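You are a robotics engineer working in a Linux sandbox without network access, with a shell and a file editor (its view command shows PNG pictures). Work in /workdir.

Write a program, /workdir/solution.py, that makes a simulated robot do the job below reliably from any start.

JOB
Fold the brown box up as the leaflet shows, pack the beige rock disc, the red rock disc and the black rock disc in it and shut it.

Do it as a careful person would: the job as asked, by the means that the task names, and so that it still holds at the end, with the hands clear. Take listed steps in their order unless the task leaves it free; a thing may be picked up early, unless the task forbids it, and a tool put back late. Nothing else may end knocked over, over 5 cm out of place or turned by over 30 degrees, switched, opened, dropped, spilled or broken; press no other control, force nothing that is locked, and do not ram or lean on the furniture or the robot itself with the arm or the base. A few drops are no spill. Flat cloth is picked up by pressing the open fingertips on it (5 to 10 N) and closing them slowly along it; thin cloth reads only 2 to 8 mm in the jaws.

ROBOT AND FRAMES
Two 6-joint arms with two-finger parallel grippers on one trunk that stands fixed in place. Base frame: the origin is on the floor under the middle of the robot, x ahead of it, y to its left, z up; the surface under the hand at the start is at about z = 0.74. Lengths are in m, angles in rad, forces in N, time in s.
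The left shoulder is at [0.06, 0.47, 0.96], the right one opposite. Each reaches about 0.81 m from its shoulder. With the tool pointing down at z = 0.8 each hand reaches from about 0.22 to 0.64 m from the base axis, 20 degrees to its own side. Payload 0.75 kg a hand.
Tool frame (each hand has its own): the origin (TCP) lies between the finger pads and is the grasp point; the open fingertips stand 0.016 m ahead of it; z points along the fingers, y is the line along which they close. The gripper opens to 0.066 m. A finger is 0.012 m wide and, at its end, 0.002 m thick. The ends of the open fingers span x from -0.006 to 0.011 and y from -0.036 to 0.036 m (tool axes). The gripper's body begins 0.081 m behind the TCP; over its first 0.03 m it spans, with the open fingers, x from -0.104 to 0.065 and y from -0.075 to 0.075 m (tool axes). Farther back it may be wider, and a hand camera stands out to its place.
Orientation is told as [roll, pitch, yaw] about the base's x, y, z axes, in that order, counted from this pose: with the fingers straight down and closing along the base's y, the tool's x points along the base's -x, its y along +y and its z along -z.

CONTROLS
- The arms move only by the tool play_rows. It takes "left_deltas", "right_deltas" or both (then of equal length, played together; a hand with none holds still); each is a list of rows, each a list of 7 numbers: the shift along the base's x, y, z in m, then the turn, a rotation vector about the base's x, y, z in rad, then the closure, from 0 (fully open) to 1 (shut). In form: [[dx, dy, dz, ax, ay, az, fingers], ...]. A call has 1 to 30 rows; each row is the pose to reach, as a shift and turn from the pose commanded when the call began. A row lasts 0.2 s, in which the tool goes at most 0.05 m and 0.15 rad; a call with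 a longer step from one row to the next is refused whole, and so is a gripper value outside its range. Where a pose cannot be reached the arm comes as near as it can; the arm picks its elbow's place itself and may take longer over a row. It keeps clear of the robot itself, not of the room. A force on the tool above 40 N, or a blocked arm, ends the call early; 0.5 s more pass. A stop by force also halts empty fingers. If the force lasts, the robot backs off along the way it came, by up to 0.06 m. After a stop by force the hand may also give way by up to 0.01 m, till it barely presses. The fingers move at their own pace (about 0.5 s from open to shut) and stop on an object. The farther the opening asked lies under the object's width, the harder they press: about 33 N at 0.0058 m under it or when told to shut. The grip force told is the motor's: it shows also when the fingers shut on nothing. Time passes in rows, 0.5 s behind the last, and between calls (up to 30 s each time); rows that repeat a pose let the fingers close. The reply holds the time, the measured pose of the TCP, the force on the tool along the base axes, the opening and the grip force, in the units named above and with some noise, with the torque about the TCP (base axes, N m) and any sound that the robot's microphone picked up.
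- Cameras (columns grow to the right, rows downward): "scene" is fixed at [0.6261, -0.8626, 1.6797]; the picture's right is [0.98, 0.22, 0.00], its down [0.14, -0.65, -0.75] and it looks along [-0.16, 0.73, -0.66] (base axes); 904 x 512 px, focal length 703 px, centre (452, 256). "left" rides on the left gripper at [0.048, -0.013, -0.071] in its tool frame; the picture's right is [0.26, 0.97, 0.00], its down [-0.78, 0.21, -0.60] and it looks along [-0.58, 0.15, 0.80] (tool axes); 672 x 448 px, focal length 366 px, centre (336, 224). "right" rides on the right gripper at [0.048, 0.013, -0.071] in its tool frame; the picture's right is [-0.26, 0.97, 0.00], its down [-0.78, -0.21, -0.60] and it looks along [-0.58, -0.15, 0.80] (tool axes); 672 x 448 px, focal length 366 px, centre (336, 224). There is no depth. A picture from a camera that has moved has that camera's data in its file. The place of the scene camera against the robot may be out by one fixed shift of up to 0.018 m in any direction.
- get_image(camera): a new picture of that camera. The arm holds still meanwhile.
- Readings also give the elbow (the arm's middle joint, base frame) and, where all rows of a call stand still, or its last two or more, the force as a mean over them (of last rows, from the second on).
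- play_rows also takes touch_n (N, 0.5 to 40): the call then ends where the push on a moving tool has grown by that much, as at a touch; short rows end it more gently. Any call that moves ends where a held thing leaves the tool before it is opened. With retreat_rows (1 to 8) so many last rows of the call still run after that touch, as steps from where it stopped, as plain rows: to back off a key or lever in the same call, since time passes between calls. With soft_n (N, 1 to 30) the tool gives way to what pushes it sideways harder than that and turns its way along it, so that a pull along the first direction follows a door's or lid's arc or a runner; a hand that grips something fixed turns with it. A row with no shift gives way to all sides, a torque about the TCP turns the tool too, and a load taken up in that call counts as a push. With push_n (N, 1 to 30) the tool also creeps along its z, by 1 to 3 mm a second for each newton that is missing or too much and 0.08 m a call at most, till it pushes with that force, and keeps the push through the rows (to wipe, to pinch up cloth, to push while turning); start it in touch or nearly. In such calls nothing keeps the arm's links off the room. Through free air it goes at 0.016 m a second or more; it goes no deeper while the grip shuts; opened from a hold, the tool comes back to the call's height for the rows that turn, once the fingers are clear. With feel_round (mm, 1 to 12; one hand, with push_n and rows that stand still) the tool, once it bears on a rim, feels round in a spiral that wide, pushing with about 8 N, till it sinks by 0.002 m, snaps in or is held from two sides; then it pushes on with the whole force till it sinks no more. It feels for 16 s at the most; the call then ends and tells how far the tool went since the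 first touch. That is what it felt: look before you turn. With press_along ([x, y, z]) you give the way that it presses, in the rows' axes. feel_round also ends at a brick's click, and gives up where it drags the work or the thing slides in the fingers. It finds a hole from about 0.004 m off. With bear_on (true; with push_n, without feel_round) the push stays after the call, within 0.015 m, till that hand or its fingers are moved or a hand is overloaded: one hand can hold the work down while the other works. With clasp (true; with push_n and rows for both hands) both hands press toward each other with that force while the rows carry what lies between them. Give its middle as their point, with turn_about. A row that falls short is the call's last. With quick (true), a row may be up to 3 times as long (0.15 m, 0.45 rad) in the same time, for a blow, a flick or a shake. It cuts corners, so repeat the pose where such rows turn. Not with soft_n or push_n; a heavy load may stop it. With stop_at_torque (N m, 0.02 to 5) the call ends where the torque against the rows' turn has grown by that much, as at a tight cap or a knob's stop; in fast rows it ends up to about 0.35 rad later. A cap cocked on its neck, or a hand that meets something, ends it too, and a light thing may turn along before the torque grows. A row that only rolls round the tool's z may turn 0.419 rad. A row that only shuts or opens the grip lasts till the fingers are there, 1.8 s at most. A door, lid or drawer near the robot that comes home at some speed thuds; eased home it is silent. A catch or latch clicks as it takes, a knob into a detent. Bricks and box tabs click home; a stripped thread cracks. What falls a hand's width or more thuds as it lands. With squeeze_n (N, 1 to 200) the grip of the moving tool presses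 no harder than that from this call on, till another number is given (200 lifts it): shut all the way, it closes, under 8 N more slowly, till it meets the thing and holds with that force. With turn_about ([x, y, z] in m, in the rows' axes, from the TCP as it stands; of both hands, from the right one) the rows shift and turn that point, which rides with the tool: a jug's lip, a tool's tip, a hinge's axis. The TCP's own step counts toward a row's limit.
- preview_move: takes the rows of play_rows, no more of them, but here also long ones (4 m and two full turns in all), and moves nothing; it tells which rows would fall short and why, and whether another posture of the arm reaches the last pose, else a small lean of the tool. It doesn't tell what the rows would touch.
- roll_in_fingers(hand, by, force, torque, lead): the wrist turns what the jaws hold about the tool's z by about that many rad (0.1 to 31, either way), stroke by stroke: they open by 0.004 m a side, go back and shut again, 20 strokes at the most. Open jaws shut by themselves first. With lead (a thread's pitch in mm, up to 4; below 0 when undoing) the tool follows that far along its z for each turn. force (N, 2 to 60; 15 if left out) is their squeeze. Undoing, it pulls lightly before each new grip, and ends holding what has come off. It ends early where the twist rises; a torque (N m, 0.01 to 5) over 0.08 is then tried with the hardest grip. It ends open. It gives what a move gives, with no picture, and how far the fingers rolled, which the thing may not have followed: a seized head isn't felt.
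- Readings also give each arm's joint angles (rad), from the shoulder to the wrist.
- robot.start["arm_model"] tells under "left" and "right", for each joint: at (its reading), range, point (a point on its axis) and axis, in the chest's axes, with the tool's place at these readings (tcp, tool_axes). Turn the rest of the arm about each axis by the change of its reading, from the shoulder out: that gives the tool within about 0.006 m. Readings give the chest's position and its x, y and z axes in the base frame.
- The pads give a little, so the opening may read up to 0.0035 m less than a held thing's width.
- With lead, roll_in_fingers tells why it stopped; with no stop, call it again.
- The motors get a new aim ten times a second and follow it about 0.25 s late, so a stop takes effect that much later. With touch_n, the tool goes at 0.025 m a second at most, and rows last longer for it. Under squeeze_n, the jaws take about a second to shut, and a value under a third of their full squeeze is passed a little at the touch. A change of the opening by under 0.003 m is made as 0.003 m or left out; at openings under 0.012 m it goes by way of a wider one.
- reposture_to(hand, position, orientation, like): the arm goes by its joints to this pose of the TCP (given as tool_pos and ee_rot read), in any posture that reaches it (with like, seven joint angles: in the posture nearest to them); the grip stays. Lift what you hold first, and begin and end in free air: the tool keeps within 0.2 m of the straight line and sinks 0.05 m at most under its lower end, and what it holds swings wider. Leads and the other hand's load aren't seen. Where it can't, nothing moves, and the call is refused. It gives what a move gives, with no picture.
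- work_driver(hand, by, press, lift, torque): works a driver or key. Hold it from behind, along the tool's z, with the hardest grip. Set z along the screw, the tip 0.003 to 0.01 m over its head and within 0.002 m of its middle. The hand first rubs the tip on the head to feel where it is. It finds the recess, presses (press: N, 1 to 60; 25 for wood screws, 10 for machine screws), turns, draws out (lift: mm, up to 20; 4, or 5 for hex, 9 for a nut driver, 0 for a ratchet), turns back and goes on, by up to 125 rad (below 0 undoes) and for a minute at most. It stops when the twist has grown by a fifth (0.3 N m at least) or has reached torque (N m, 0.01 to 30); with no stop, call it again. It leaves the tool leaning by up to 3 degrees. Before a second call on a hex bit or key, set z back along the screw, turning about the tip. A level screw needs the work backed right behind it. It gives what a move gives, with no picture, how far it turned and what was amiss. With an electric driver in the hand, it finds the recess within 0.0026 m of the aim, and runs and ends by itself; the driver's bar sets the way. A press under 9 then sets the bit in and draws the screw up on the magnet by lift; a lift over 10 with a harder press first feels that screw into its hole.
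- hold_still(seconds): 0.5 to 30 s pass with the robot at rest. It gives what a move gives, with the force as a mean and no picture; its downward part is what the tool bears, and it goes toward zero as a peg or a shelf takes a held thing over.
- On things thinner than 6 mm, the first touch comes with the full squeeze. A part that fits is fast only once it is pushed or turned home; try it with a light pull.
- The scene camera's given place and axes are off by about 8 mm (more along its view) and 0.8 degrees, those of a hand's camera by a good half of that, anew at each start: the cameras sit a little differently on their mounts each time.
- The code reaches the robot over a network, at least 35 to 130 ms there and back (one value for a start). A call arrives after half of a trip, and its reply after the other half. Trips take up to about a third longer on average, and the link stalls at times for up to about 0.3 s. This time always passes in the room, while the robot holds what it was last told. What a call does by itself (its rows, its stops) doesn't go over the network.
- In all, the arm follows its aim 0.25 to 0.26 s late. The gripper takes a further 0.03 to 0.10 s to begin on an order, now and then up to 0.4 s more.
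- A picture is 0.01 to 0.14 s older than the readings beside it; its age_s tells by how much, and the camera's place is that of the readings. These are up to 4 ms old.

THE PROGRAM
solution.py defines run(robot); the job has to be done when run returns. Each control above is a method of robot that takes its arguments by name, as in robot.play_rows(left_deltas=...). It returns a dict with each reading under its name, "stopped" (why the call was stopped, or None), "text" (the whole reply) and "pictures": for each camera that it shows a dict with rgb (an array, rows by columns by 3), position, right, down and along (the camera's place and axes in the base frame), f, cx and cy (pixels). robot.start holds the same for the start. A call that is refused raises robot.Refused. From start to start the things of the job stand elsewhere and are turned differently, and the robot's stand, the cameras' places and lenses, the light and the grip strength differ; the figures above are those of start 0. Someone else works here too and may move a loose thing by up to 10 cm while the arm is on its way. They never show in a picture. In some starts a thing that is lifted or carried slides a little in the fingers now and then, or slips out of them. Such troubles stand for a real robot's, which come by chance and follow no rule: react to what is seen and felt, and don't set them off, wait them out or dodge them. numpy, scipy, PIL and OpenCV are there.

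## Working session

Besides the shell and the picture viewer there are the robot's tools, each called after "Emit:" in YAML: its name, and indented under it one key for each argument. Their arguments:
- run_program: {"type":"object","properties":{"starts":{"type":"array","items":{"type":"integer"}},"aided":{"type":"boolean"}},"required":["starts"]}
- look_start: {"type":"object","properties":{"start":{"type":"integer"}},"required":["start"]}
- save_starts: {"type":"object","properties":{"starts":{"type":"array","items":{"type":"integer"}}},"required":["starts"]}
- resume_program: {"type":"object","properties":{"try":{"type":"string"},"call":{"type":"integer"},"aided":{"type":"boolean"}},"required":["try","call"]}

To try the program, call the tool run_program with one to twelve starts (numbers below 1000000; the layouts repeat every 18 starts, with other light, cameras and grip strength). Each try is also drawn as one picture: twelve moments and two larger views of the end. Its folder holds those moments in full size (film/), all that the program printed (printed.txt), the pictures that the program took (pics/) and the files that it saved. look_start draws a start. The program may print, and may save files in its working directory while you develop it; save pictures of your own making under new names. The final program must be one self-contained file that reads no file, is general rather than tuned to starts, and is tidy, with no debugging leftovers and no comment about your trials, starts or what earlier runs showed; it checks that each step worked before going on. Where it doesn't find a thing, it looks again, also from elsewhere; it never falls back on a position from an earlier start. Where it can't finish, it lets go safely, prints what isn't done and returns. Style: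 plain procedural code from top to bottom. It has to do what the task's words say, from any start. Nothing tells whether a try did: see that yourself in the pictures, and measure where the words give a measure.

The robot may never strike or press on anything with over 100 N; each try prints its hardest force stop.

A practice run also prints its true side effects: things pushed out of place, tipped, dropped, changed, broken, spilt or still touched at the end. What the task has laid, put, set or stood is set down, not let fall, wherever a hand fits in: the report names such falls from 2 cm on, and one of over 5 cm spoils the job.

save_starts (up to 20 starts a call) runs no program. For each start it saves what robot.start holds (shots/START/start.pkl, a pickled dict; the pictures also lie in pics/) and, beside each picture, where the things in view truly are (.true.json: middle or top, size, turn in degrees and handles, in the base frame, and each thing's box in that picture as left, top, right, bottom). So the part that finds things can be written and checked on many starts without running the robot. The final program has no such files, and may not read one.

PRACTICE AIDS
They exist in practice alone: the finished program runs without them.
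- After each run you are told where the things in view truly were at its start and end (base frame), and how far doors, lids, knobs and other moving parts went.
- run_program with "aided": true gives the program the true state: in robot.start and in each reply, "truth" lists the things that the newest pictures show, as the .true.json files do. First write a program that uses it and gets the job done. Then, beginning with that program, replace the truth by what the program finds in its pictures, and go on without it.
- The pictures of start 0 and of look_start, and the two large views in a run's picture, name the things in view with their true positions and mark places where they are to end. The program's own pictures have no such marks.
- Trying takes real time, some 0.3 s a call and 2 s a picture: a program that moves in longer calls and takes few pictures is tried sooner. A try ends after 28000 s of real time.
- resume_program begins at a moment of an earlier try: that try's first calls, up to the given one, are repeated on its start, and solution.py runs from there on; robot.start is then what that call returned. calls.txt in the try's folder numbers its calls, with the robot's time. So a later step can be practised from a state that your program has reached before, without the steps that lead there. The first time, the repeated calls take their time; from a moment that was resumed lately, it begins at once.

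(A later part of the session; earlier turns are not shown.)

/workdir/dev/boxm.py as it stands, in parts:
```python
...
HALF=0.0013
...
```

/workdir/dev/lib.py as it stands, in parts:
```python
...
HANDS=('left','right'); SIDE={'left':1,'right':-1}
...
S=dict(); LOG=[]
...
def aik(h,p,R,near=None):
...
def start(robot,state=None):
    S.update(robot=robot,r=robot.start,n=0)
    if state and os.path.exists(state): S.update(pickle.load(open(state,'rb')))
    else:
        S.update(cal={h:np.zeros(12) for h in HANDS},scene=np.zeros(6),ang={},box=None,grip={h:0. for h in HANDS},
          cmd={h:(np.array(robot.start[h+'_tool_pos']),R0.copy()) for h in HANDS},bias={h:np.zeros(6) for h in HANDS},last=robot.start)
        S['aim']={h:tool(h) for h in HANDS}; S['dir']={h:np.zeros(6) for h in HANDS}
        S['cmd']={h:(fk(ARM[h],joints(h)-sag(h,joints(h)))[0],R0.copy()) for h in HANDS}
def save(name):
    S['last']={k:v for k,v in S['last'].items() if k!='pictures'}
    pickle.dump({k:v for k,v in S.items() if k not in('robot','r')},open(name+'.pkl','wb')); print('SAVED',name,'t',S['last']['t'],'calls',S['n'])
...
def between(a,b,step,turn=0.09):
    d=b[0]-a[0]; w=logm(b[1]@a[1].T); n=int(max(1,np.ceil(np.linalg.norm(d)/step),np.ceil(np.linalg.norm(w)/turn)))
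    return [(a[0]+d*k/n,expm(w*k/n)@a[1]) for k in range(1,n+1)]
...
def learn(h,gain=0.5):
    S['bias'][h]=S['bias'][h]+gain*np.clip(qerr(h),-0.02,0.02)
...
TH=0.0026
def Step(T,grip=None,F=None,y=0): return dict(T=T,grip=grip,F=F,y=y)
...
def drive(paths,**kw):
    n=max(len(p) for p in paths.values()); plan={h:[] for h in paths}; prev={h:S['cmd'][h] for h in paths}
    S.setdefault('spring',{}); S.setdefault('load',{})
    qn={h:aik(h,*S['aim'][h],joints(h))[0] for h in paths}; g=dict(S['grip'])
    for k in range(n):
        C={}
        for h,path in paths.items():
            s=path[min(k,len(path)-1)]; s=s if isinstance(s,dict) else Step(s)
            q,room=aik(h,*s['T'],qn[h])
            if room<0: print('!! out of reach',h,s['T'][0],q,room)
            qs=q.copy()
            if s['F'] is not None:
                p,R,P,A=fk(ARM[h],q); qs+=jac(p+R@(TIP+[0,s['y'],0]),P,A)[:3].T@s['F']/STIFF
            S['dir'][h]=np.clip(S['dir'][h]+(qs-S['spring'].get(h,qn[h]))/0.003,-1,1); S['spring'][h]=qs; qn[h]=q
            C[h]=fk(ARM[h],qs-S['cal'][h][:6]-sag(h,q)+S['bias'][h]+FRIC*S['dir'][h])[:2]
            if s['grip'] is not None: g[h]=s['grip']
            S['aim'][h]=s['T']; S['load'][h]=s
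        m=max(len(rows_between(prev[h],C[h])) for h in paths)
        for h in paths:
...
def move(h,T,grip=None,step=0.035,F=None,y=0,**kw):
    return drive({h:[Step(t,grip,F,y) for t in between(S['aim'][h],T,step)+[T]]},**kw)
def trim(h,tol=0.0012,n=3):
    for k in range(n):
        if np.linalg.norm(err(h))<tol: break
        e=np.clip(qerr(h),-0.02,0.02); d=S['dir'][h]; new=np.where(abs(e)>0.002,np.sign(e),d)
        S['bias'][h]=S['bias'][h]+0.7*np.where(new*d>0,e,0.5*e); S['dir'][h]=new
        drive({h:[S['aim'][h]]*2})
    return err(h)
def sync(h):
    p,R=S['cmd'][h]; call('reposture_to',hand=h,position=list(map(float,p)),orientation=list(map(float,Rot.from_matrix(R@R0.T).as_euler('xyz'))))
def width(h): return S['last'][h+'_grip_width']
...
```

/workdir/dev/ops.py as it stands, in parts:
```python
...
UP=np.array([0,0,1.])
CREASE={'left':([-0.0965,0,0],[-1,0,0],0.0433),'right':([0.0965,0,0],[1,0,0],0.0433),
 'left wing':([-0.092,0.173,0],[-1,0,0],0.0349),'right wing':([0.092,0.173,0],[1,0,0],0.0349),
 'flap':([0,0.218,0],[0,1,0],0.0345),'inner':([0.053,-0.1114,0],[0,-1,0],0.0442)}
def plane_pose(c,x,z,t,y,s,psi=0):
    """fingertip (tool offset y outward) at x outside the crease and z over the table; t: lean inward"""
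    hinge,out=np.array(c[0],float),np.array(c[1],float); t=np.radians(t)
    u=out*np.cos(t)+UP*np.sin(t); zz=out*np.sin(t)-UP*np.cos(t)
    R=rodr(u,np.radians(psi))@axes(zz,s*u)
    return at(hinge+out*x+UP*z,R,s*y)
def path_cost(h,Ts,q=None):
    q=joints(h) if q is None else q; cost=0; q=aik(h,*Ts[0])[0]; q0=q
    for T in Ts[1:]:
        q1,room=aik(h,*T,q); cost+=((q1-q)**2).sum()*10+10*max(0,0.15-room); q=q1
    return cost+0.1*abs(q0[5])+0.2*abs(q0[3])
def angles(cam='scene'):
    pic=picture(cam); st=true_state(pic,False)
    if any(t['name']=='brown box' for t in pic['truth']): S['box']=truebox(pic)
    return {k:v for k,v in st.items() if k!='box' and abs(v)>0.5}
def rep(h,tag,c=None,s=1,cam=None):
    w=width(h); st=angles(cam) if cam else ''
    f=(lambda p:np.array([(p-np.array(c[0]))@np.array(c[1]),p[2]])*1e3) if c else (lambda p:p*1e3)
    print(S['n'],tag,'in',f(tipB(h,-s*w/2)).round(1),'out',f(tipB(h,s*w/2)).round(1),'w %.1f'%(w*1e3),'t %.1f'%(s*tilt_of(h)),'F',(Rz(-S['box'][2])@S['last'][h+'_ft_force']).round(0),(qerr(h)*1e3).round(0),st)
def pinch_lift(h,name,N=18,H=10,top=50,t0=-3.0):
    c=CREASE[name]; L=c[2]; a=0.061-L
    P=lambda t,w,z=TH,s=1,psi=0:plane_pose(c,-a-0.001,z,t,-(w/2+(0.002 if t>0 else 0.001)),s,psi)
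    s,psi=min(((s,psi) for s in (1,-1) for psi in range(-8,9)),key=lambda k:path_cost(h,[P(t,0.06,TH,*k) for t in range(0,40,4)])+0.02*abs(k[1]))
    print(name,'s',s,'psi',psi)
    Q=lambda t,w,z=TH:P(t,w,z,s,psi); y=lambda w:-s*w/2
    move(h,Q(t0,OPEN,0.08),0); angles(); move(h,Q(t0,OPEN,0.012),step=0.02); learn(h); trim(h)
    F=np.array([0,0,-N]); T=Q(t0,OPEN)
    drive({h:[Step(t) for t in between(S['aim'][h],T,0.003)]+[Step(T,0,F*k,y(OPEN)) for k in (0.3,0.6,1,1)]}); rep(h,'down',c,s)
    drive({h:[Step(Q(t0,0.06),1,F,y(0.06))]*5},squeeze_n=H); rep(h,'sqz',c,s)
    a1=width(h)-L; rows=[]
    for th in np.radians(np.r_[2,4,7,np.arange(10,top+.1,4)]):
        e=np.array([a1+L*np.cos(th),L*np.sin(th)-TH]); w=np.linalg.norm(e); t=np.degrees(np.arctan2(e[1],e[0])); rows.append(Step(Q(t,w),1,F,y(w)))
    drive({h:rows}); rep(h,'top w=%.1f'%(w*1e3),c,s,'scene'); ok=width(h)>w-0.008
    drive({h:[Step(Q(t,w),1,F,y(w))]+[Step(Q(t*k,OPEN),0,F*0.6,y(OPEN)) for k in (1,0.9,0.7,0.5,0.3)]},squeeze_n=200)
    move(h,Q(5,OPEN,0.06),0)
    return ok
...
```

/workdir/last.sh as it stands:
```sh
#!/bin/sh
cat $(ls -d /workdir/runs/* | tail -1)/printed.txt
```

View /workdir/v/top0.png

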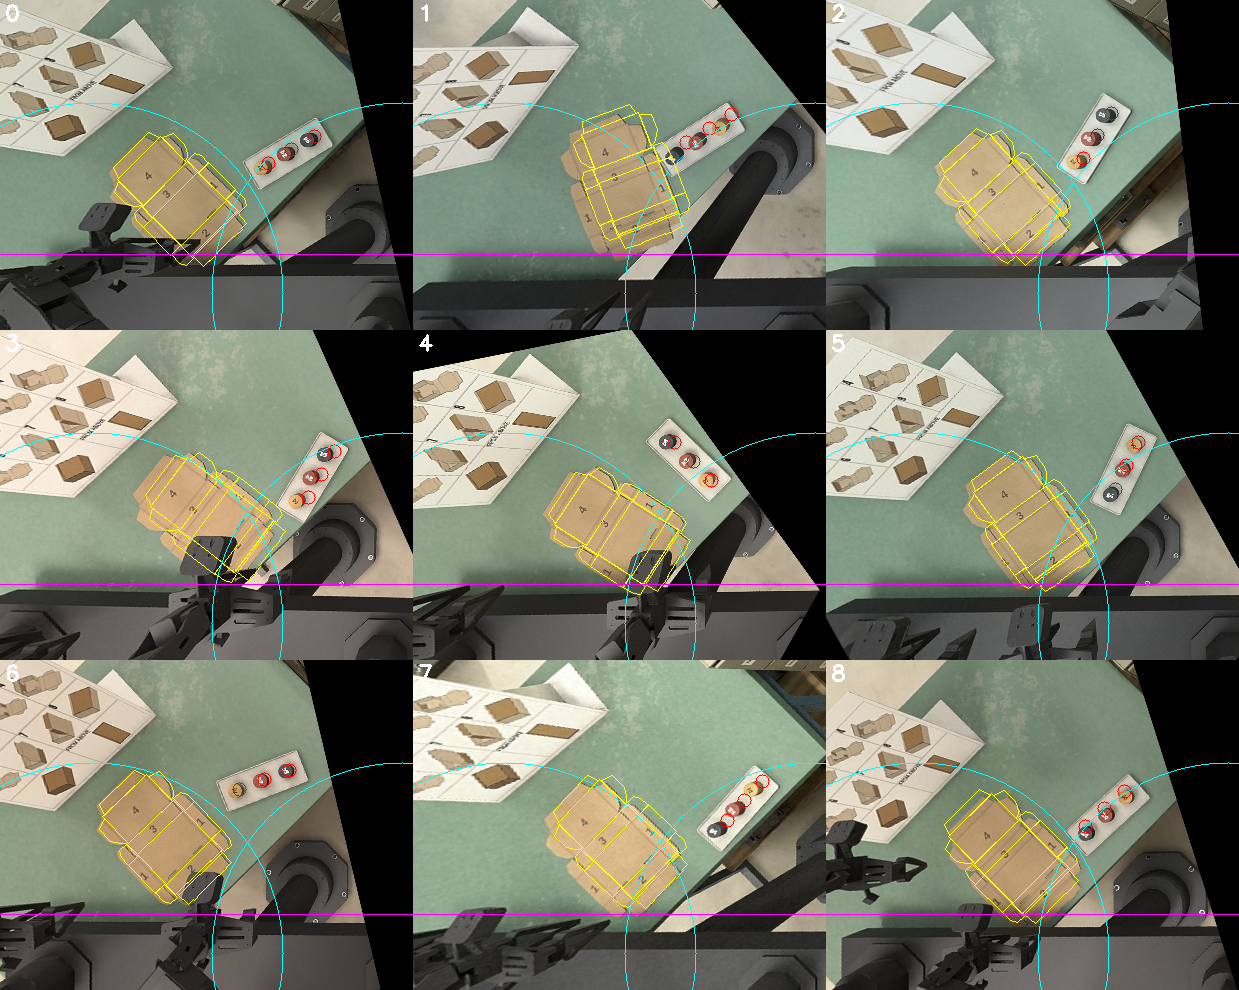

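View /workdir/v/top1.png

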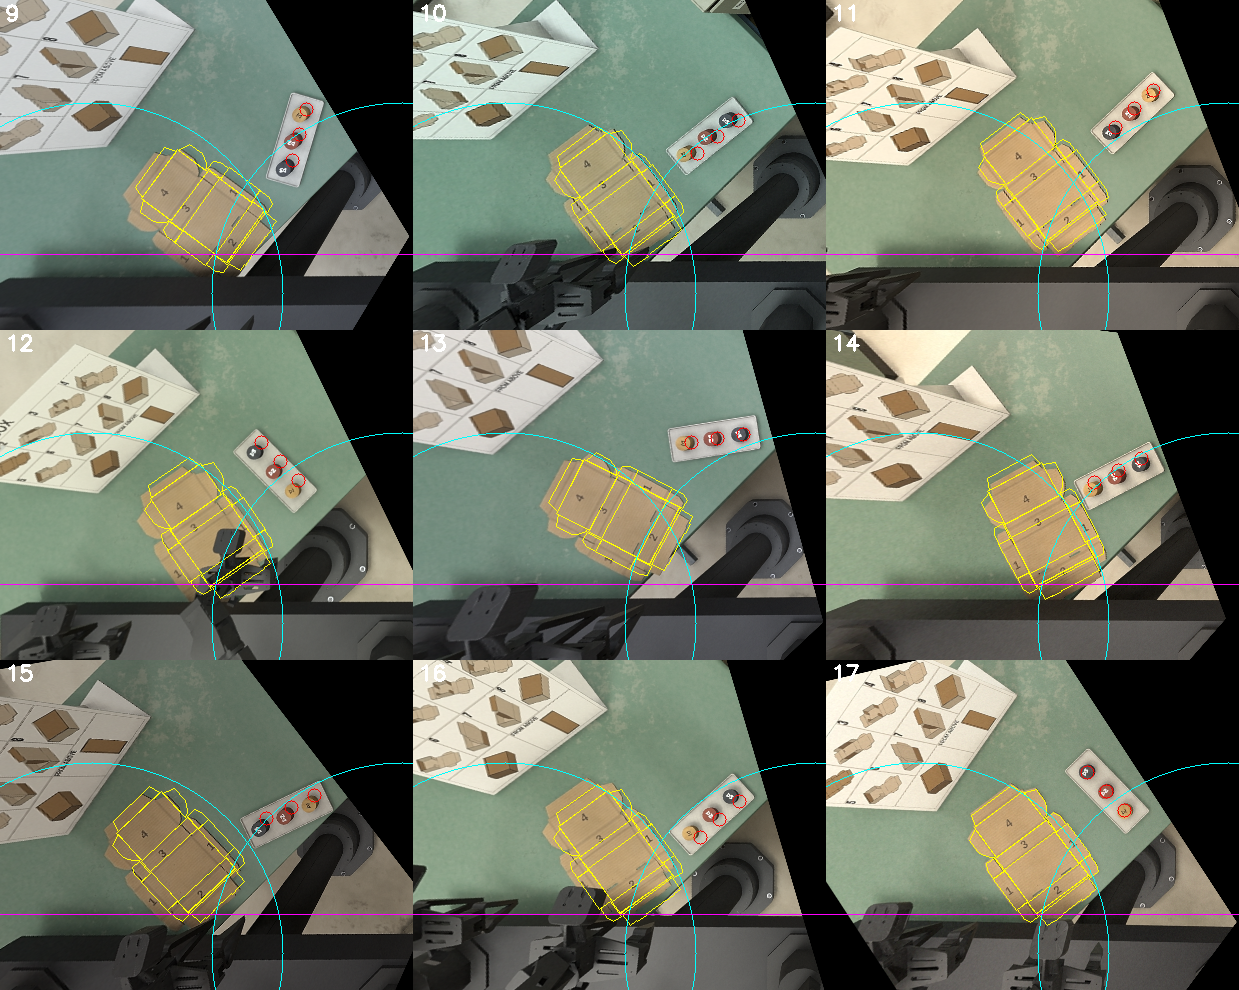

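```bash
cd /workdir; python3 - <<'E'
s=open('dev/lib.py').read()
s=s.replace("""            if room<0: print('!! out of reach',h,s['T'][0],q,room)
""","""            if room<0 and S.get('warn')!=S['n']: S['warn']=S['n']; print('!! out of reach',h,s['T'][0],q,room)
""")
open('dev/lib.py','w').write(s)
s=open('dev/ops.py').read()
s=s[:s.index('def pinch_lift')]
s+='''
def pinch_path(L,th0,goal,tmax=34):
    """anchor distance, and (angle, lean, opening) along one stroke"""
    edge=lambda th:np.array([L*np.cos(th)+HALF*np.sin(th),L*np.sin(th)-HALF*np.cos(th)-HALF])
    flat=th0<6; th=np.radians(th0); a=min(0.061-edge(th)[0],L-0.002); out=[]; t=None
    hgt=0 if flat else edge(th)[1]
    for d in np.arange(th0,goal+0.1,0.5):
        th=np.radians(d); e=edge(th)+[a,0]
        if t is None:
            w=np.sqrt(e@e-hgt**2); ts=np.degrees(np.arctan2(e[1],e[0])-np.arctan2(hgt,w))
            if ts>tmax: break
            if d-ts>62 and ts>20 and not flat: t=ts
        if t is not None:
            ts=t; u=np.array([np.cos(np.radians(t)),np.sin(np.radians(t))]); n=np.array([np.sin(th),-np.cos(th)])
            w=e@u if d<90+t else (a*n[0]-HALF*n[1]+HALF)/(u@n)
            if e@u<0.003: break
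        out.append((d,ts,w))
    return a,np.array(out)
def thin(path,dt=2.6,dw=0.0016):
    keep=[path[0]]
    for p in path[1:]:
        if abs(p[1]-keep[-1][1])>min(dt,0.8+0.4*len(keep)) or abs(p[2]-keep[-1][2])>dw or p is path[-1]: keep.append(p)
    return np.array(keep+[path[-1]])
def pinch(h,name,th0,goal,N=18,H=10,t0=-3.0,hold=2):
    c=CREASE[name]; L=c[2]; a,path=pinch_path(L,th0,goal); flat=th0<6
    P=lambda t,w,z=TH,s=1,psi=0:plane_pose(c,-a-0.001,z,t,-(w/2+(0.002 if t>0 else 0.001)),s,psi)
    s,psi=min(((s,psi) for s in (1,-1) for psi in range(-8,9)),key=lambda k:path_cost(h,[P(t,0.06,TH,*k) for t in range(0,37,4)])+0.02*abs(k[1]))
    print(name,'from',th0,'a %.1f'%(a*1e3),'s',s,'psi',psi,'end',path[-1])
    Q=lambda t,w,z=TH:P(t,w,z,s,psi); y=lambda w:-s*w/2
    if not flat: t0=1.
    move(h,Q(t0,OPEN,0.06),0); move(h,Q(t0,OPEN,0.012+(0 if flat else L*np.sin(np.radians(th0)))),step=0.02); learn(h); trim(h)
    F=np.array([0,0,-N]); T=Q(t0,OPEN)
    drive({h:[Step(t) for t in between(S['aim'][h],T,0.004)]+[Step(T,0,F*k,y(OPEN)) for k in (0.3,0.6,1,1)]}); rep(h,'down',c,s)
    drive({h:[Step(Q(t0,path[0,2]),1-(path[0,2]-0.008)/OPEN,F,y(0.06))]*5},squeeze_n=H); rep(h,'sqz',c,s)
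    dw=np.clip(width(h)-path[0,2],-0.006,0.004); path=thin(path); rows=[]
    for th,t,w in path:
        w+=dw; slide=th-t>55
        rows.append(Step(Q(t if not flat else t,w),1-(w-(0.002 if slide else 0.006))/OPEN,F,y(w)))
    drive({h:rows+rows[-1:]*hold},squeeze_n=H if flat else 15); rep(h,'top w=%.1f'%(w*1e3),c,s,'scene'); ok=width(h)>w-0.008
    rest=0.6*(path[-1,0]-12); back=[p for p in path[::-1] if p[0]>rest-4][::2]
    rows=[Step(Q(t,min(w+dw+0.002,OPEN)),1-min(w+dw+0.002,OPEN)/OPEN,F*0.7,y(w)) for th,t,w in back]; t=back[-1][1]
    w=min(back[-1][2]+0.014,OPEN)
    drive({h:rows+[Step(Q(t,w),1-w/OPEN,F*0.5,y(w))]*2})
    p,R=S['aim'][h]; move(h,(p+UP*0.05,R)); st=angles(); print('   rest',st)
    return st
def carry(h,name,th,pose,Y=0.0):
    c=CREASE[name]; c=(np.array(c[0])+[0,Y,0],c[1],c[2]); a=np.radians(th); r=c[2]-0.022
    G=lambda s,r=r:plane_pose(c,r*np.cos(a),HALF+0.001+r*np.sin(a),th-90,0,s)
    s=min((1,-1),key=lambda s:abs(aik(h,*G(s))[0][5]))
    move(h,G(s,0.08),0.55); learn(h); move(h,G(s),step=0.015); drive({h:[Step(G(s),1)]*4},squeeze_n=20); print('held',width(h))
    b0=S['box'].copy(); rows=[]; n=int(np.linalg.norm((pose-b0)*[1,1,0.15])/0.008)+2
    for k in np.linspace(0,1,n): S['box']=b0+(pose-b0)*k; rows.append(G(s))
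    drive({h:rows+rows[-1:]}); drive({h:[Step(G(s),0.55)]*3}); move(h,G(s,0.09),step=0.02)
    st=angles(); print('carried',S['box']-pose,st)
TRUE={'left':'left side','right':'right side','left wing':'left lid wing','right wing':'right lid wing','flap':'lid flap','inner':'inner wall'}
def fold(h,name,goal,want,tries=4):
    th=0
    for k in range(tries):
        st=pinch(h,name,th,goal); th=st.get(TRUE[name],0)+(st.get('wall top',0) if name=='inner' else 0)
        if th>want: break
    return th
'''
open('dev/ops.py','w').write(s)
E
python3 - <<'E'
import sys; sys.path.insert(0,'/workdir/dev')
from ops import *
for L in (0.0433,0.0349):
    th=0
    for k in range(4):
        a,p=pinch_path(L,th,170); print(L,th,a,p[-1],len(thin(p))); th=0.6*(p[-1,0]-12)
E
cat > solution.py <<'E'
import sys; sys.path.insert(0,'/workdir/dev')
from ops import *
def run(robot):
    start(robot,'/workdir/runs/007_start17/cal.pkl')
    for h in HANDS: sync(h); S['bias'][h]*=0
    angles(); th=fold('left','left',138,68); save('left')
    carry('left','left',th,np.array([0.33,0.16,np.radians(-52)])); save('carried')
    fold('left','right',138,68)
    save('sides'); pickle.dump(LOG,open('log.pkl','wb'))
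E
```

```text
0.0433 0 0.0177 [50.     33.7029  0.0559] 15
0.0433 22.8 0.020579555273830194 [73.8    33.831   0.0504] 15
0.0433 37.08 0.025671692363784145 [146.58    29.8932   0.0161] 30
0.0433 80.74799999999999 0.041299999999999996 [169.748     nan     nan] 25
0.0349 0 0.026099999999999998 [62.5    33.8219  0.0522] 16
0.0349 30.299999999999997 0.030211609372864143 [160.8     27.5093   0.0137] 32
0.0349 89.28 0.0329 [169.78    nan    nan] 18
0.0349 94.66799999999999 0.0329 [169.668     nan     nan] 16/workdir/dev/ops.py:34: RuntimeWarning: invalid value encountered in sqrt
  w=np.sqrt(e@e-hgt**2); ts=np.degrees(np.arctan2(e[1],e[0])-np.arctan2(hgt,w))
```

Emit:
resume_program:
  try: "runs/007_start17"
  call: 28
  aided: true

```text
start 17: the program ran to its end; ended at 196 s after 99 calls; force stops 6, the hardest at 67 N; side effects: none; picture: runs/022_start17/film.png
truly, at the start (base frame, m): brown box middle [0.323, 0.096, 0.741], turned -53.0 degrees; rock disc middle [0.495, -0.156, 0.753], turned -60.0 degrees; brown box inside top [0.325, 0.097, 0.743], turned -53.0 degrees; rock disc middle [0.552, -0.099, 0.753], turned -45.0 degrees; rock disc middle [0.608, -0.043, 0.753], turned -30.0 degrees; brown box back wall middle [0.39, 0.147, 0.741], turned to -0.0 degrees (shut 90.0, open 0.0); brown box front wall middle [0.257, 0.046, 0.741], turned to -0.0 degrees (shut 90.0, open 0.0); brown box right side middle [0.395, 0.002, 0.741], turned to 0.0 degrees (shut 90.0, open 0.0); brown box wall top middle [0.237, 0.031, 0.741], turned to -0.0 degrees (shut 90.0, open 0.0); brown box right front ear middle [0.327, -0.049, 0.741], turned to -0.0 degrees (shut 90.0, open 0.0); brown box right back ear middle [0.461, 0.053, 0.741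], turned to 0.0 degrees (shut 90.0, open 0.0); brown box left side middle [0.252, 0.19, 0.741], turned to 0.0 degrees (shut 90.0, open 0.0); brown box inner wall middle [0.218, 0.016, 0.741], turned to 0.0 degrees (shut 90.0, open 0.0); brown box lid middle [0.452, 0.194, 0.741], turned to -0.0 degrees (shut 90.0, open 0.0); brown box left back ear middle [0.318, 0.24, 0.741], turned to 0.0 degrees (shut 90.0, open 0.0); brown box left front ear middle [0.184, 0.138, 0.741], turned to -0.0 degrees (shut 90.0, open 0.0)
truly, at the end (base frame, m): brown box middle [0.4, 0.07, 0.742], turned -47.0 degrees; rock disc middle [0.497, -0.159, 0.753], turned -60.0 degrees; brown box inside top [0.401, 0.071, 0.743], turned -47.0 degrees; rock disc middle [0.553, -0.102, 0.753], turned -45.0 degrees; rock disc middle [0.609, -0.045, 0.753], turned -30.0 degrees; brown box left side middle [0.326, 0.15, 0.759], turned to 54.3 degrees (shut 90.0, open 0.0); brown box left back ear middle [0.386, 0.206, 0.759], turned to -0.0 degrees (shut 90.0, open 0.0); brown box left front ear middle [0.263, 0.092, 0.759], turned to -0.9 degrees (shut 90.0, open 0.0); brown box back wall middle [0.461, 0.126, 0.742], turned to -0.0 degrees (shut 90.0, open 0.0); brown box front wall middle [0.338, 0.013, 0.742], turned to 0.1 degrees (shut 90.0, open 0.0); brown box wall top middle [0.32, -0.004, 0.742], turned to 0.0 degrees (shut 90.0, open 0.0); brown box inner wall middle [0.302, -0.02, 0.742], turned to -0.0 degrees (shut 90.0, open 0.0); brown box left lid wing middle [0.447, 0.26, 0.742], turned to 0.1 degrees (shut 90.0, open 0.0); brown box lid middle [0.518, 0.179, 0.741], turned to 0.0 degrees (shut 90.0, open 0.0); brown box right side middle [0.48, -0.017, 0.742], turned to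 0.1 degrees (shut 90.0, open 0.0); brown box right back ear middle [0.54, 0.039, 0.742], turned to 0.4 degrees (shut 90.0, open 0.0)
truly, parts that move: brown box back wall turns from 90 (shut) to 0 (open) degrees: -0 at the start, -0.4 to -0 on the way, -0 at the end; brown box front wall turns from 90 (shut) to 0 (open) degrees: -0 at the start, -0 to 1.1 on the way, 0.1 at the end; brown box right side turns from 90 (shut) to 0 (open) degrees: 0 at the start, 0 to 0.1 on the way, 0.1 at the end; brown box wall top turns from 90 (shut) to 0 (open) degrees: -0 at the start, -0 to -0 on the way, 0 at the end; brown box right front ear turns from 90 (shut) to 0 (open) degrees: -0 at the start, -0 to 1 on the way, 0.9 at the end; brown box right back ear turns from 90 (shut) to 0 (open) degrees: 0 at the start, 0 to 0.5 on the way, 0.4 at the end; brown box left side turns from 90 (shut) to 0 (open) degrees: 0 at the start, 0 to 100.9 on the way, 54.3 at the end; brown box inner wall turns from 90 (shut) to 0 (open) degrees: 0 at the start, 0 to 0 on the way, -0 at the end
69] [0.8616 1.2466 0.4669 0.     1.4805 1.5716] -0.02485380894526945
  >> None ["left hand out of reach, approached as far as the arm can: row 1 (row 1: the arm can't take that pose from this posture; short by 0.04 m and 0.105 rad)"]
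109 sqz in [-210.5    5.5] out [-162.6   29. ] w 53.4 t 26.2 F [-3.  1.  2.] [   -1.   886. -1855. -1603.  1538.  1612.] 
111 top w=49.9 in [-215.7   25. ] out [-193.5   63.4] w 44.4 t 60.0 F [2. 0. 2.] [   24.   211. -1047.   -24.  1296.    27.] {'left side': 54.5, 'left front ear': -0.8, 'front wall': 0.6}
   rest {'left side': 54.3, 'left front ear': -0.9}
right from 0 a 17.7 s 1 psi -1 end [50.     33.7029  0.0559]
!! out of reach left [0.4589 0.0053 0.8146] [ 0.8196  1.2699  0.2325  0.1288  1.6013 -0.3304] -0.0482438289068825
!! out of reach left [ 0.4662 -0.0041  0.7982] [ 0.8564  1.2973  0.2325 -3.1227 -1.6637  1.5989] -0.30027775712955007
!! out of reach left [ 0.4662 -0.0041  0.7662] [ 0.8564  1.3476  0.2325 -3.1227 -1.6134  1.5979] -0.2893241441542227
!! out of reach left [ 0.4662 -0.0041  0.7662] [ 0.8564  1.3476  0.2325 -3.1227 -1.6134  1.5979] -0.2893241441542227
!! out of reach left [ 0.4662 -0.0041  0.7662] [ 0.8564  1.3476  0.2325 -3.1227 -1.6134  1.5979] -0.2893241441542227
  >> None ['left hand out of reach, approached as far as the arm can: row 1 (row 1: joint 4 at its end (1 is at the shoulder); short by 0.007 m and 0.035 rad)']
!! out of reach left [ 0.4662 -0.0041  0.7631] [ 0.8564  1.3526  0.2325 -3.1228 -1.6084  1.5979] -0.28911790075150545
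121 down in [-243.8   39. ] out [-190.4    3.4] w 64.2 t -33.7 F [ 1.  1. 28.] [   24.   513. -1102.   -48.   -55.   -13.] 
!! out of reach left [ 0.4645 -0.0023  0.757 ] [ 0.8565  1.3623  0.2325 -3.1228 -1.5987  1.5978] -0.26448197071546
122 sqz in [-237.1   32.3] out [-193.8    4. ] w 51.8 t -33.2 F [ 9.  1. 24.] [   24.   508. -1100.   -48.   -67.   -10.] 
!! out of reach left [0.4624 0.     0.7574] [ 0.8567  1.3615  0.2325 -3.123  -1.5898  1.5978] -0.2136002345483412
124 top w=49.9 in [-239.9   17. ] out [-197.2   15.1] w 42.8 t -2.6 F [ 6.  0. -2.] [  29.  268. -400. 6121.  514.  195.] {'left side': 54.3, 'left front ear': -0.9, 'right front ear': 0.9}
!! out of reach left [0.4594 0.0005 0.7715] [ 0.8682  0.8432  1.3604  3.121  -0.3496  1.6269] -0.07098192812879045
!! out of reach left [ 0.4709 -0.0119  0.7901] [ 0.8615  1.147   0.5674 -3.1308 -1.2333  1.604 ] -0.08075174410715302
   rest {'left side': 54.3, 'left front ear': -0.9}
SAVED sides t 195.7 calls 127
```

```bash
cd /workdir; ./last.sh | cut -c1-230
```

```text
left from 0 a 17.7 s -1 psi 0 end [50.     33.7029  0.0559]
37 down in [-15.7   2.5] out [49.1 -0.4] w 64.8 t -2.6 F [ 6. -1. 23.] [ 1.  1.  0. -2. -8.  7.] 
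38 sqz in [-15.4   2.8] out [44.7  0.1] w 60.1 t -2.5 F [-4. -0. 23.] [  0.   2.  -0.  -0. -10.   4.] 
40 top w=55.0 in [-16.1   3.1] out [28.7 33.3] w 54.0 t 34.0 F [-12.   1.  27.] [-2. -2. -1.  4. -2.  0.] {'left side': 51.6, 'left front ear': -3.7}
   rest {'left side': 22.4, 'left front ear': -1.1}
left from 22.4 a 20.5 s -1 psi 0 end [73.4    33.9495  0.0505]
48 down in [-21.3   2.6] out [44.7  3.6] w 66.0 t 0.8 F [ 4. -2. 23.] [ 2. -2.  4.  5.  1. -4.] 
49 sqz in [-19.7   2.4] out [41.9  3.8] w 61.6 t 1.3 F [-5.  1. 23.] [ 2. -2.  4.  8. -7. -4.] 
51 top w=51.1 in [-15.7   3.2] out [23.3 29.8] w 47.2 t 34.3 F [-13.   0.  26.] [ 3. -2. -7.  3.  2.  4.] {'left side': 71.1, 'left front ear': -14.0}
   rest {'left side': 34.9, 'left front ear': -0.7}
left from 34.9 a 24.7 s -1 psi 0 end [94.9    33.8363  0.0419]
59 down in [-22.3   2. ] out [43.5  3.6] w 65.8 t 1.4 F [ 3. -1. 24.] [ 3. -2.  0. -3. -6.  3.] 
60 sqz in [-21.9   2.5] out [37.2  4.4] w 59.2 t 1.9 F [-7.  1. 24.] [  2.  -4.  10.   0. -21.   1.] 
62 top w=40.1 in [-22.    3.2] out [10.9 25.4] w 39.7 t 34.0 F [-14.  -0.  25.] [ 2. -2. -1. -3. -1. 18.] {'left side': 92.7}
   rest {'left side': 46.9, 'left front ear': -4.6}
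left from 46.9 a 30.5 s 1 psi 0 end [137.9     20.0753   0.0235]
70 down in [-29.4   3. ] out [36.6  3.9] w 66.0 t 0.8 F [ 3.  0. 22.] [-4.  2. -4.  4.  5. -3.] 
71 sqz in [-26.8   3. ] out [26.7  3.7] w 53.5 t 0.8 F [ 2. -1. 18.] [-5.  1.  0.  4.  4. -4.] 
73 top w=17.5 in [-9.8  2.4] out [6.2 8.5] w 17.8 t 20.2 F [-9. -5. 25.] [-10.   5. -15.   2.   9.  22.] {'left side': 100.9, 'left front ear': -16.2}
   rest {'left side': 55.5, 'front wall': 0.9}
SAVED left t 122.2 calls 76
held 0.002
  >> None ["left hand out of reach, approached as far as the arm can: row 23 (row 23: the arm would meet the robot's body; short by 0.003 m and 0.035 rad)"]
  >> None ["left hand out of reach, approached as far as the arm can: row 1 (row 1: the arm would meet the robot's body; short by 0.015 m and 0.0 rad)"]
carried [ 0.0004 -0.0062 -0.0239] {'left side': 54.0, 'left front ear': -0.8, 'front wall': 0.9}
SAVED carried t 136.9 calls 83
right from 0 a 17.7 s -1 psi 2 end [50.     33.7029  0.0559]
  >> None ["left hand out of reach, approached as far as the arm can: row 2 (row 2: the arm can't take that pose from this posture; short by 0.005 m and 0.0 rad)"]
!! out of reach left [0.3995 0.0649 0.7983] [ 0.8873  0.8394  1.1369  3.1019 -1.2163 -1.6012] -0.051942062414694234
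  >> stopped in row 3 (left hand): the force on the tool passed its limit at 49 N (the readings are from after the stop); the commanded pose is now the measured one []
  >> stopped in row 6 (left hand): the force on the tool passed its limit at 49 N (the readings are from after the stop); the commanded pose is now the measured one []
86 down in [-168.    1.] out [-108.3   28.8] w 65.9 t 25.0 F [-2. -0.  5.] [-0. -0. -0. -0.  0.  0.] 
  >> None ["left hand out of reach, approached as far as the arm can: row 1 (row 1: the arm can't take that pose from this posture; short by 0.039 m and 0.122 rad)"]
87 sqz in [-164.9    2.4] out [-113.2   26.4] w 57.0 t 24.8 F [-1.  1.  1.] [   56.   559. -1200.  1580. -1165. -1576.] 
!! out of reach left [0.3968 0.0686 0.7574] [ 0.8867  0.8875  1.1928  3.1004 -1.1026 -1.5969] -0.050380466833138904
  >> None ["left hand out of reach, approached as far as the arm can: row 1 (row 1: the arm can't take that pose from this posture; short by 0.016 m and 0.035 rad)"]
89 top w=51.9 in [-204.5    3.7] out [-158.3   25.1] w 51.0 t 24.8 F [1. 1. 0.] [   35.   244.  -459.  1596.   -92. -1579.] {'left side': 54.3, 'left front ear': -0.8, 'front wall': 0.7}
!! out of reach left [0.4221 0.0456 0.7691] [ 0.8787  0.7429  1.5022  3.0591 -0.5035 -1.4867] -0.009055598592184744
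  >> stopped in row 3 (left hand): the force on the tool passed its limit at 65 N (the readings are from after the stop); the commanded pose is now the measured one []
  >> None ["left hand out of reach, approached as far as the arm can: row 1 (row 1: the arm can't take that pose from this posture; short by 0.032 m and 0.035 rad)"]
   rest {'left side': 54.5, 'left front ear': -0.8, 'front wall': 0.6}
right from 0 a 17.7 s -1 psi 0 end [50.     33.7029  0.0559]
  >> None ["left hand out of reach, approached as far as the arm can: row 1 (row 1: the arm can't take that pose from this posture; short by 0.032 m and 0.105 rad)"]
!! out of reach left [0.4414 0.0244 0.7982] [ 0.8629  1.1552  0.512   3.1414 -1.5267 -1.5739] -0.09143160432428932
  >> None ["left hand out of reach, approached as far as the arm can: row 2 (row 2: the arm can't take that pose from this posture; short by 0.012 m and 0.0 rad)"]
!! out of reach left [0.4414 0.0244 0.7662] [ 0.8629  1.1971  0.5356  3.1414 -1.4613 -1.5738] -0.09143079184090563
  >> stopped in row 2 (left hand): the force on the tool passed its limit at 45 N (the readings are from after the stop); the commanded pose is now the measured one []
  >> stopped in row 3 (left hand): the force on the tool passed its limit at 65 N (the readings are from after the stop); the commanded pose is now the measured one []
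96 down in [-207.6    1.3] out [-148.6   30.5] w 65.9 t 26.3 F [-5. -2.  8.] [-0. -0. -0. -1. -0.  1.] 
!! out of reach left [0.4398 0.0263 0.7569] [ 0.8629  1.1901  0.5811  3.1414 -1.4228 -1.5739] -0.09142930603255106
  >> None ["left hand out of reach, approached as far as the arm can: row 1 (row 1: the arm can't take that pose from this posture; short by 0.037 m and 0.122 rad)"]
97 sqz in [-204.5    2.9] out [-153.5   28. ] w 56.9 t 26.2 F [ 4. -1. -2.] [   21.   820. -1734.  1509. -1439. -1458.] 
!! out of reach left [0.4384 0.0279 0.7573] [ 0.8629  1.1564  0.6474  3.1415 -1.3803 -1.5739] -0.09145782957048443
  >> None ["left hand out of reach, approached as far as the arm can: row 3 (row 3: the arm can't take that pose from this posture; short by 0.002 m and 0.052 rad)"]
99 top w=51.8 in [-204.5   14.3] out [-159.4   37.8] w 50.9 t 27.5 F [ 4.  0. -3.] [   20.   377.  -691. -1617.   193.  1658.] {'left side': 54.5, 'left front ear': -0.8, 'front wall': 0.6}
  >> None ["left hand out of reach, approached as far as the arm can: row 1 (row 1: the arm can't take that pose from this posture; short by 0.033 m and 0.105 rad)"]
  >> None ["left hand out of reach, approached as far as the arm can: row 1 (row 1: the arm can't take that pose from this posture; short by 0.025 m and 0.017 rad)"]
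   rest {'left side': 54.5, 'left front ear': -0.8, 'front wall': 0.6}
right from 0 a 17.7 s -1 psi 0 end [50.     33.7029  0.0559]
!! out of reach left [0.4457 0.0206 0.8142] [0.8616 1.2384 0.2918 0.     1.6637 1.5716] -0.016687155314929925
  >> None ["left hand out of reach, approached as far as the arm can: row 1 (row 1: the arm can't take that pose from this posture; short by 0.015 m and 0.105 rad)"]
!! out of reach left [0.4457 0.0206 0.7982] [0.8616 1.2336 0.3547 0.     1.6056 1.5716] -0.01194320237870694
  >> None ["left hand out of reach, approached as far as the arm can: row 1 (row 1: the arm can't take that pose from this posture; short by 0.006 m and 0.017 rad)"]
!! out of reach left [0.4457 0.0206 0.7662] [0.8616 1.2657 0.3971 0.     1.5312 1.5716] -0.04397783026383717
!! out of reach left [0.4457 0.0206 0.7662] [0.8616 1.2657 0.3971 0.     1.5312 1.5716] -0.04397783026383717
!! out of reach left [0.4457 0.0206 0.7662] [0.8616 1.2657 0.3971 0.     1.5312 1.5716] -0.04397783026383717
!! out of reach left [0.4457 0.0206 0.7631] [0.8616 1.2705 0.3978 0.     1.5256 1.5716] -0.04882502194117744
  >> stopped in row 5 (left hand): the force on the tool passed its limit at 67 N (the readings are from after the stop); the commanded pose is now the measured one []
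108 down in [-217.7    1.8] out [-159.1   30.9] w 65.5 t 26.4 F [-2. -0.  5.] [-0. -0. -0.  0.  0. -0.] 
!! out of reach left [0.4441 0.0224 0.7569] [0.8616 1.2466 0.4669 0.     1.4805 1.5716] -0.02485380894526945
  >> None ["left hand out of reach, approached as far as the arm can: row 1 (row 1: the arm can't take that pose from this posture; short by 0.04 m and 0.105 rad)"]
109 sqz in [-210.5    5.5] out [-162.6   29. ] w 53.4 t 26.2 F [-3.  1.  2.] [   -1.   886. -1855. -1603.  1538.  1612.] 
111 top w=49.9 in [-215.7   25. ] out [-193.5   63.4] w 44.4 t 60.0 F [2. 0. 2.] [   24.   211. -1047.   -24.  1296.    27.] {'left side': 54.5, 'left front ear': -0.8, 'front wall': 0.6}
   rest {'left side': 54.3, 'left front ear': -0.9}
right from 0 a 17.7 s 1 psi -1 end [50.     33.7029  0.0559]
!! out of reach left [0.4589 0.0053 0.8146] [ 0.8196  1.2699  0.2325  0.1288  1.6013 -0.3304] -0.0482438289068825
!! out of reach left [ 0.4662 -0.0041  0.7982] [ 0.8564  1.2973  0.2325 -3.1227 -1.6637  1.5989] -0.30027775712955007
!! out of reach left [ 0.4662 -0.0041  0.7662] [ 0.8564  1.3476  0.2325 -3.1227 -1.6134  1.5979] -0.2893241441542227
!! out of reach left [ 0.4662 -0.0041  0.7662] [ 0.8564  1.3476  0.2325 -3.1227 -1.6134  1.5979] -0.2893241441542227
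!! out of reach left [ 0.4662 -0.0041  0.7662] [ 0.8564  1.3476  0.2325 -3.1227 -1.6134  1.5979] -0.2893241441542227
  >> None ['left hand out of reach, approached as far as the arm can: row 1 (row 1: joint 4 at its end (1 is at the shoulder); short by 0.007 m and 0.035 rad)']
!! out of reach left [ 0.4662 -0.0041  0.7631] [ 0.8564  1.3526  0.2325 -3.1228 -1.6084  1.5979] -0.28911790075150545
121 down in [-243.8   39. ] out [-190.4    3.4] w 64.2 t -33.7 F [ 1.  1. 28.] [   24.   513. -1102.   -48.   -55.   -13.] 
!! out of reach left [ 0.4645 -0.0023  0.757 ] [ 0.8565  1.3623  0.2325 -3.1228 -1.5987  1.5978] -0.26448197071546
122 sqz in [-237.1   32.3] out [-193.8    4. ] w 51.8 t -33.2 F [ 9.  1. 24.] [   24.   508. -1100.   -48.   -67.   -10.] 
!! out of reach left [0.4624 0.     0.7574] [ 0.8567  1.3615  0.2325 -3.123  -1.5898  1.5978] -0.2136002345483412
124 top w=49.9 in [-239.9   17. ] out [-197.2   15.1] w 42.8 t -2.6 F [ 6.  0. -2.] [  29.  268. -400. 6121.  514.  195.] {'left side': 54.3, 'left front ear': -0.9, 'right front ear': 0.9}
!! out of reach left [0.4594 0.0005 0.7715] [ 0.8682  0.8432  1.3604  3.121  -0.3496  1.6269] -0.07098192812879045
!! out of reach left [ 0.4709 -0.0119  0.7901] [ 0.8615  1.147   0.5674 -3.1308 -1.2333  1.604 ] -0.08075174410715302
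   rest {'left side': 54.3, 'left front ear': -0.9}
SAVED sides t 195.7 calls 127
```

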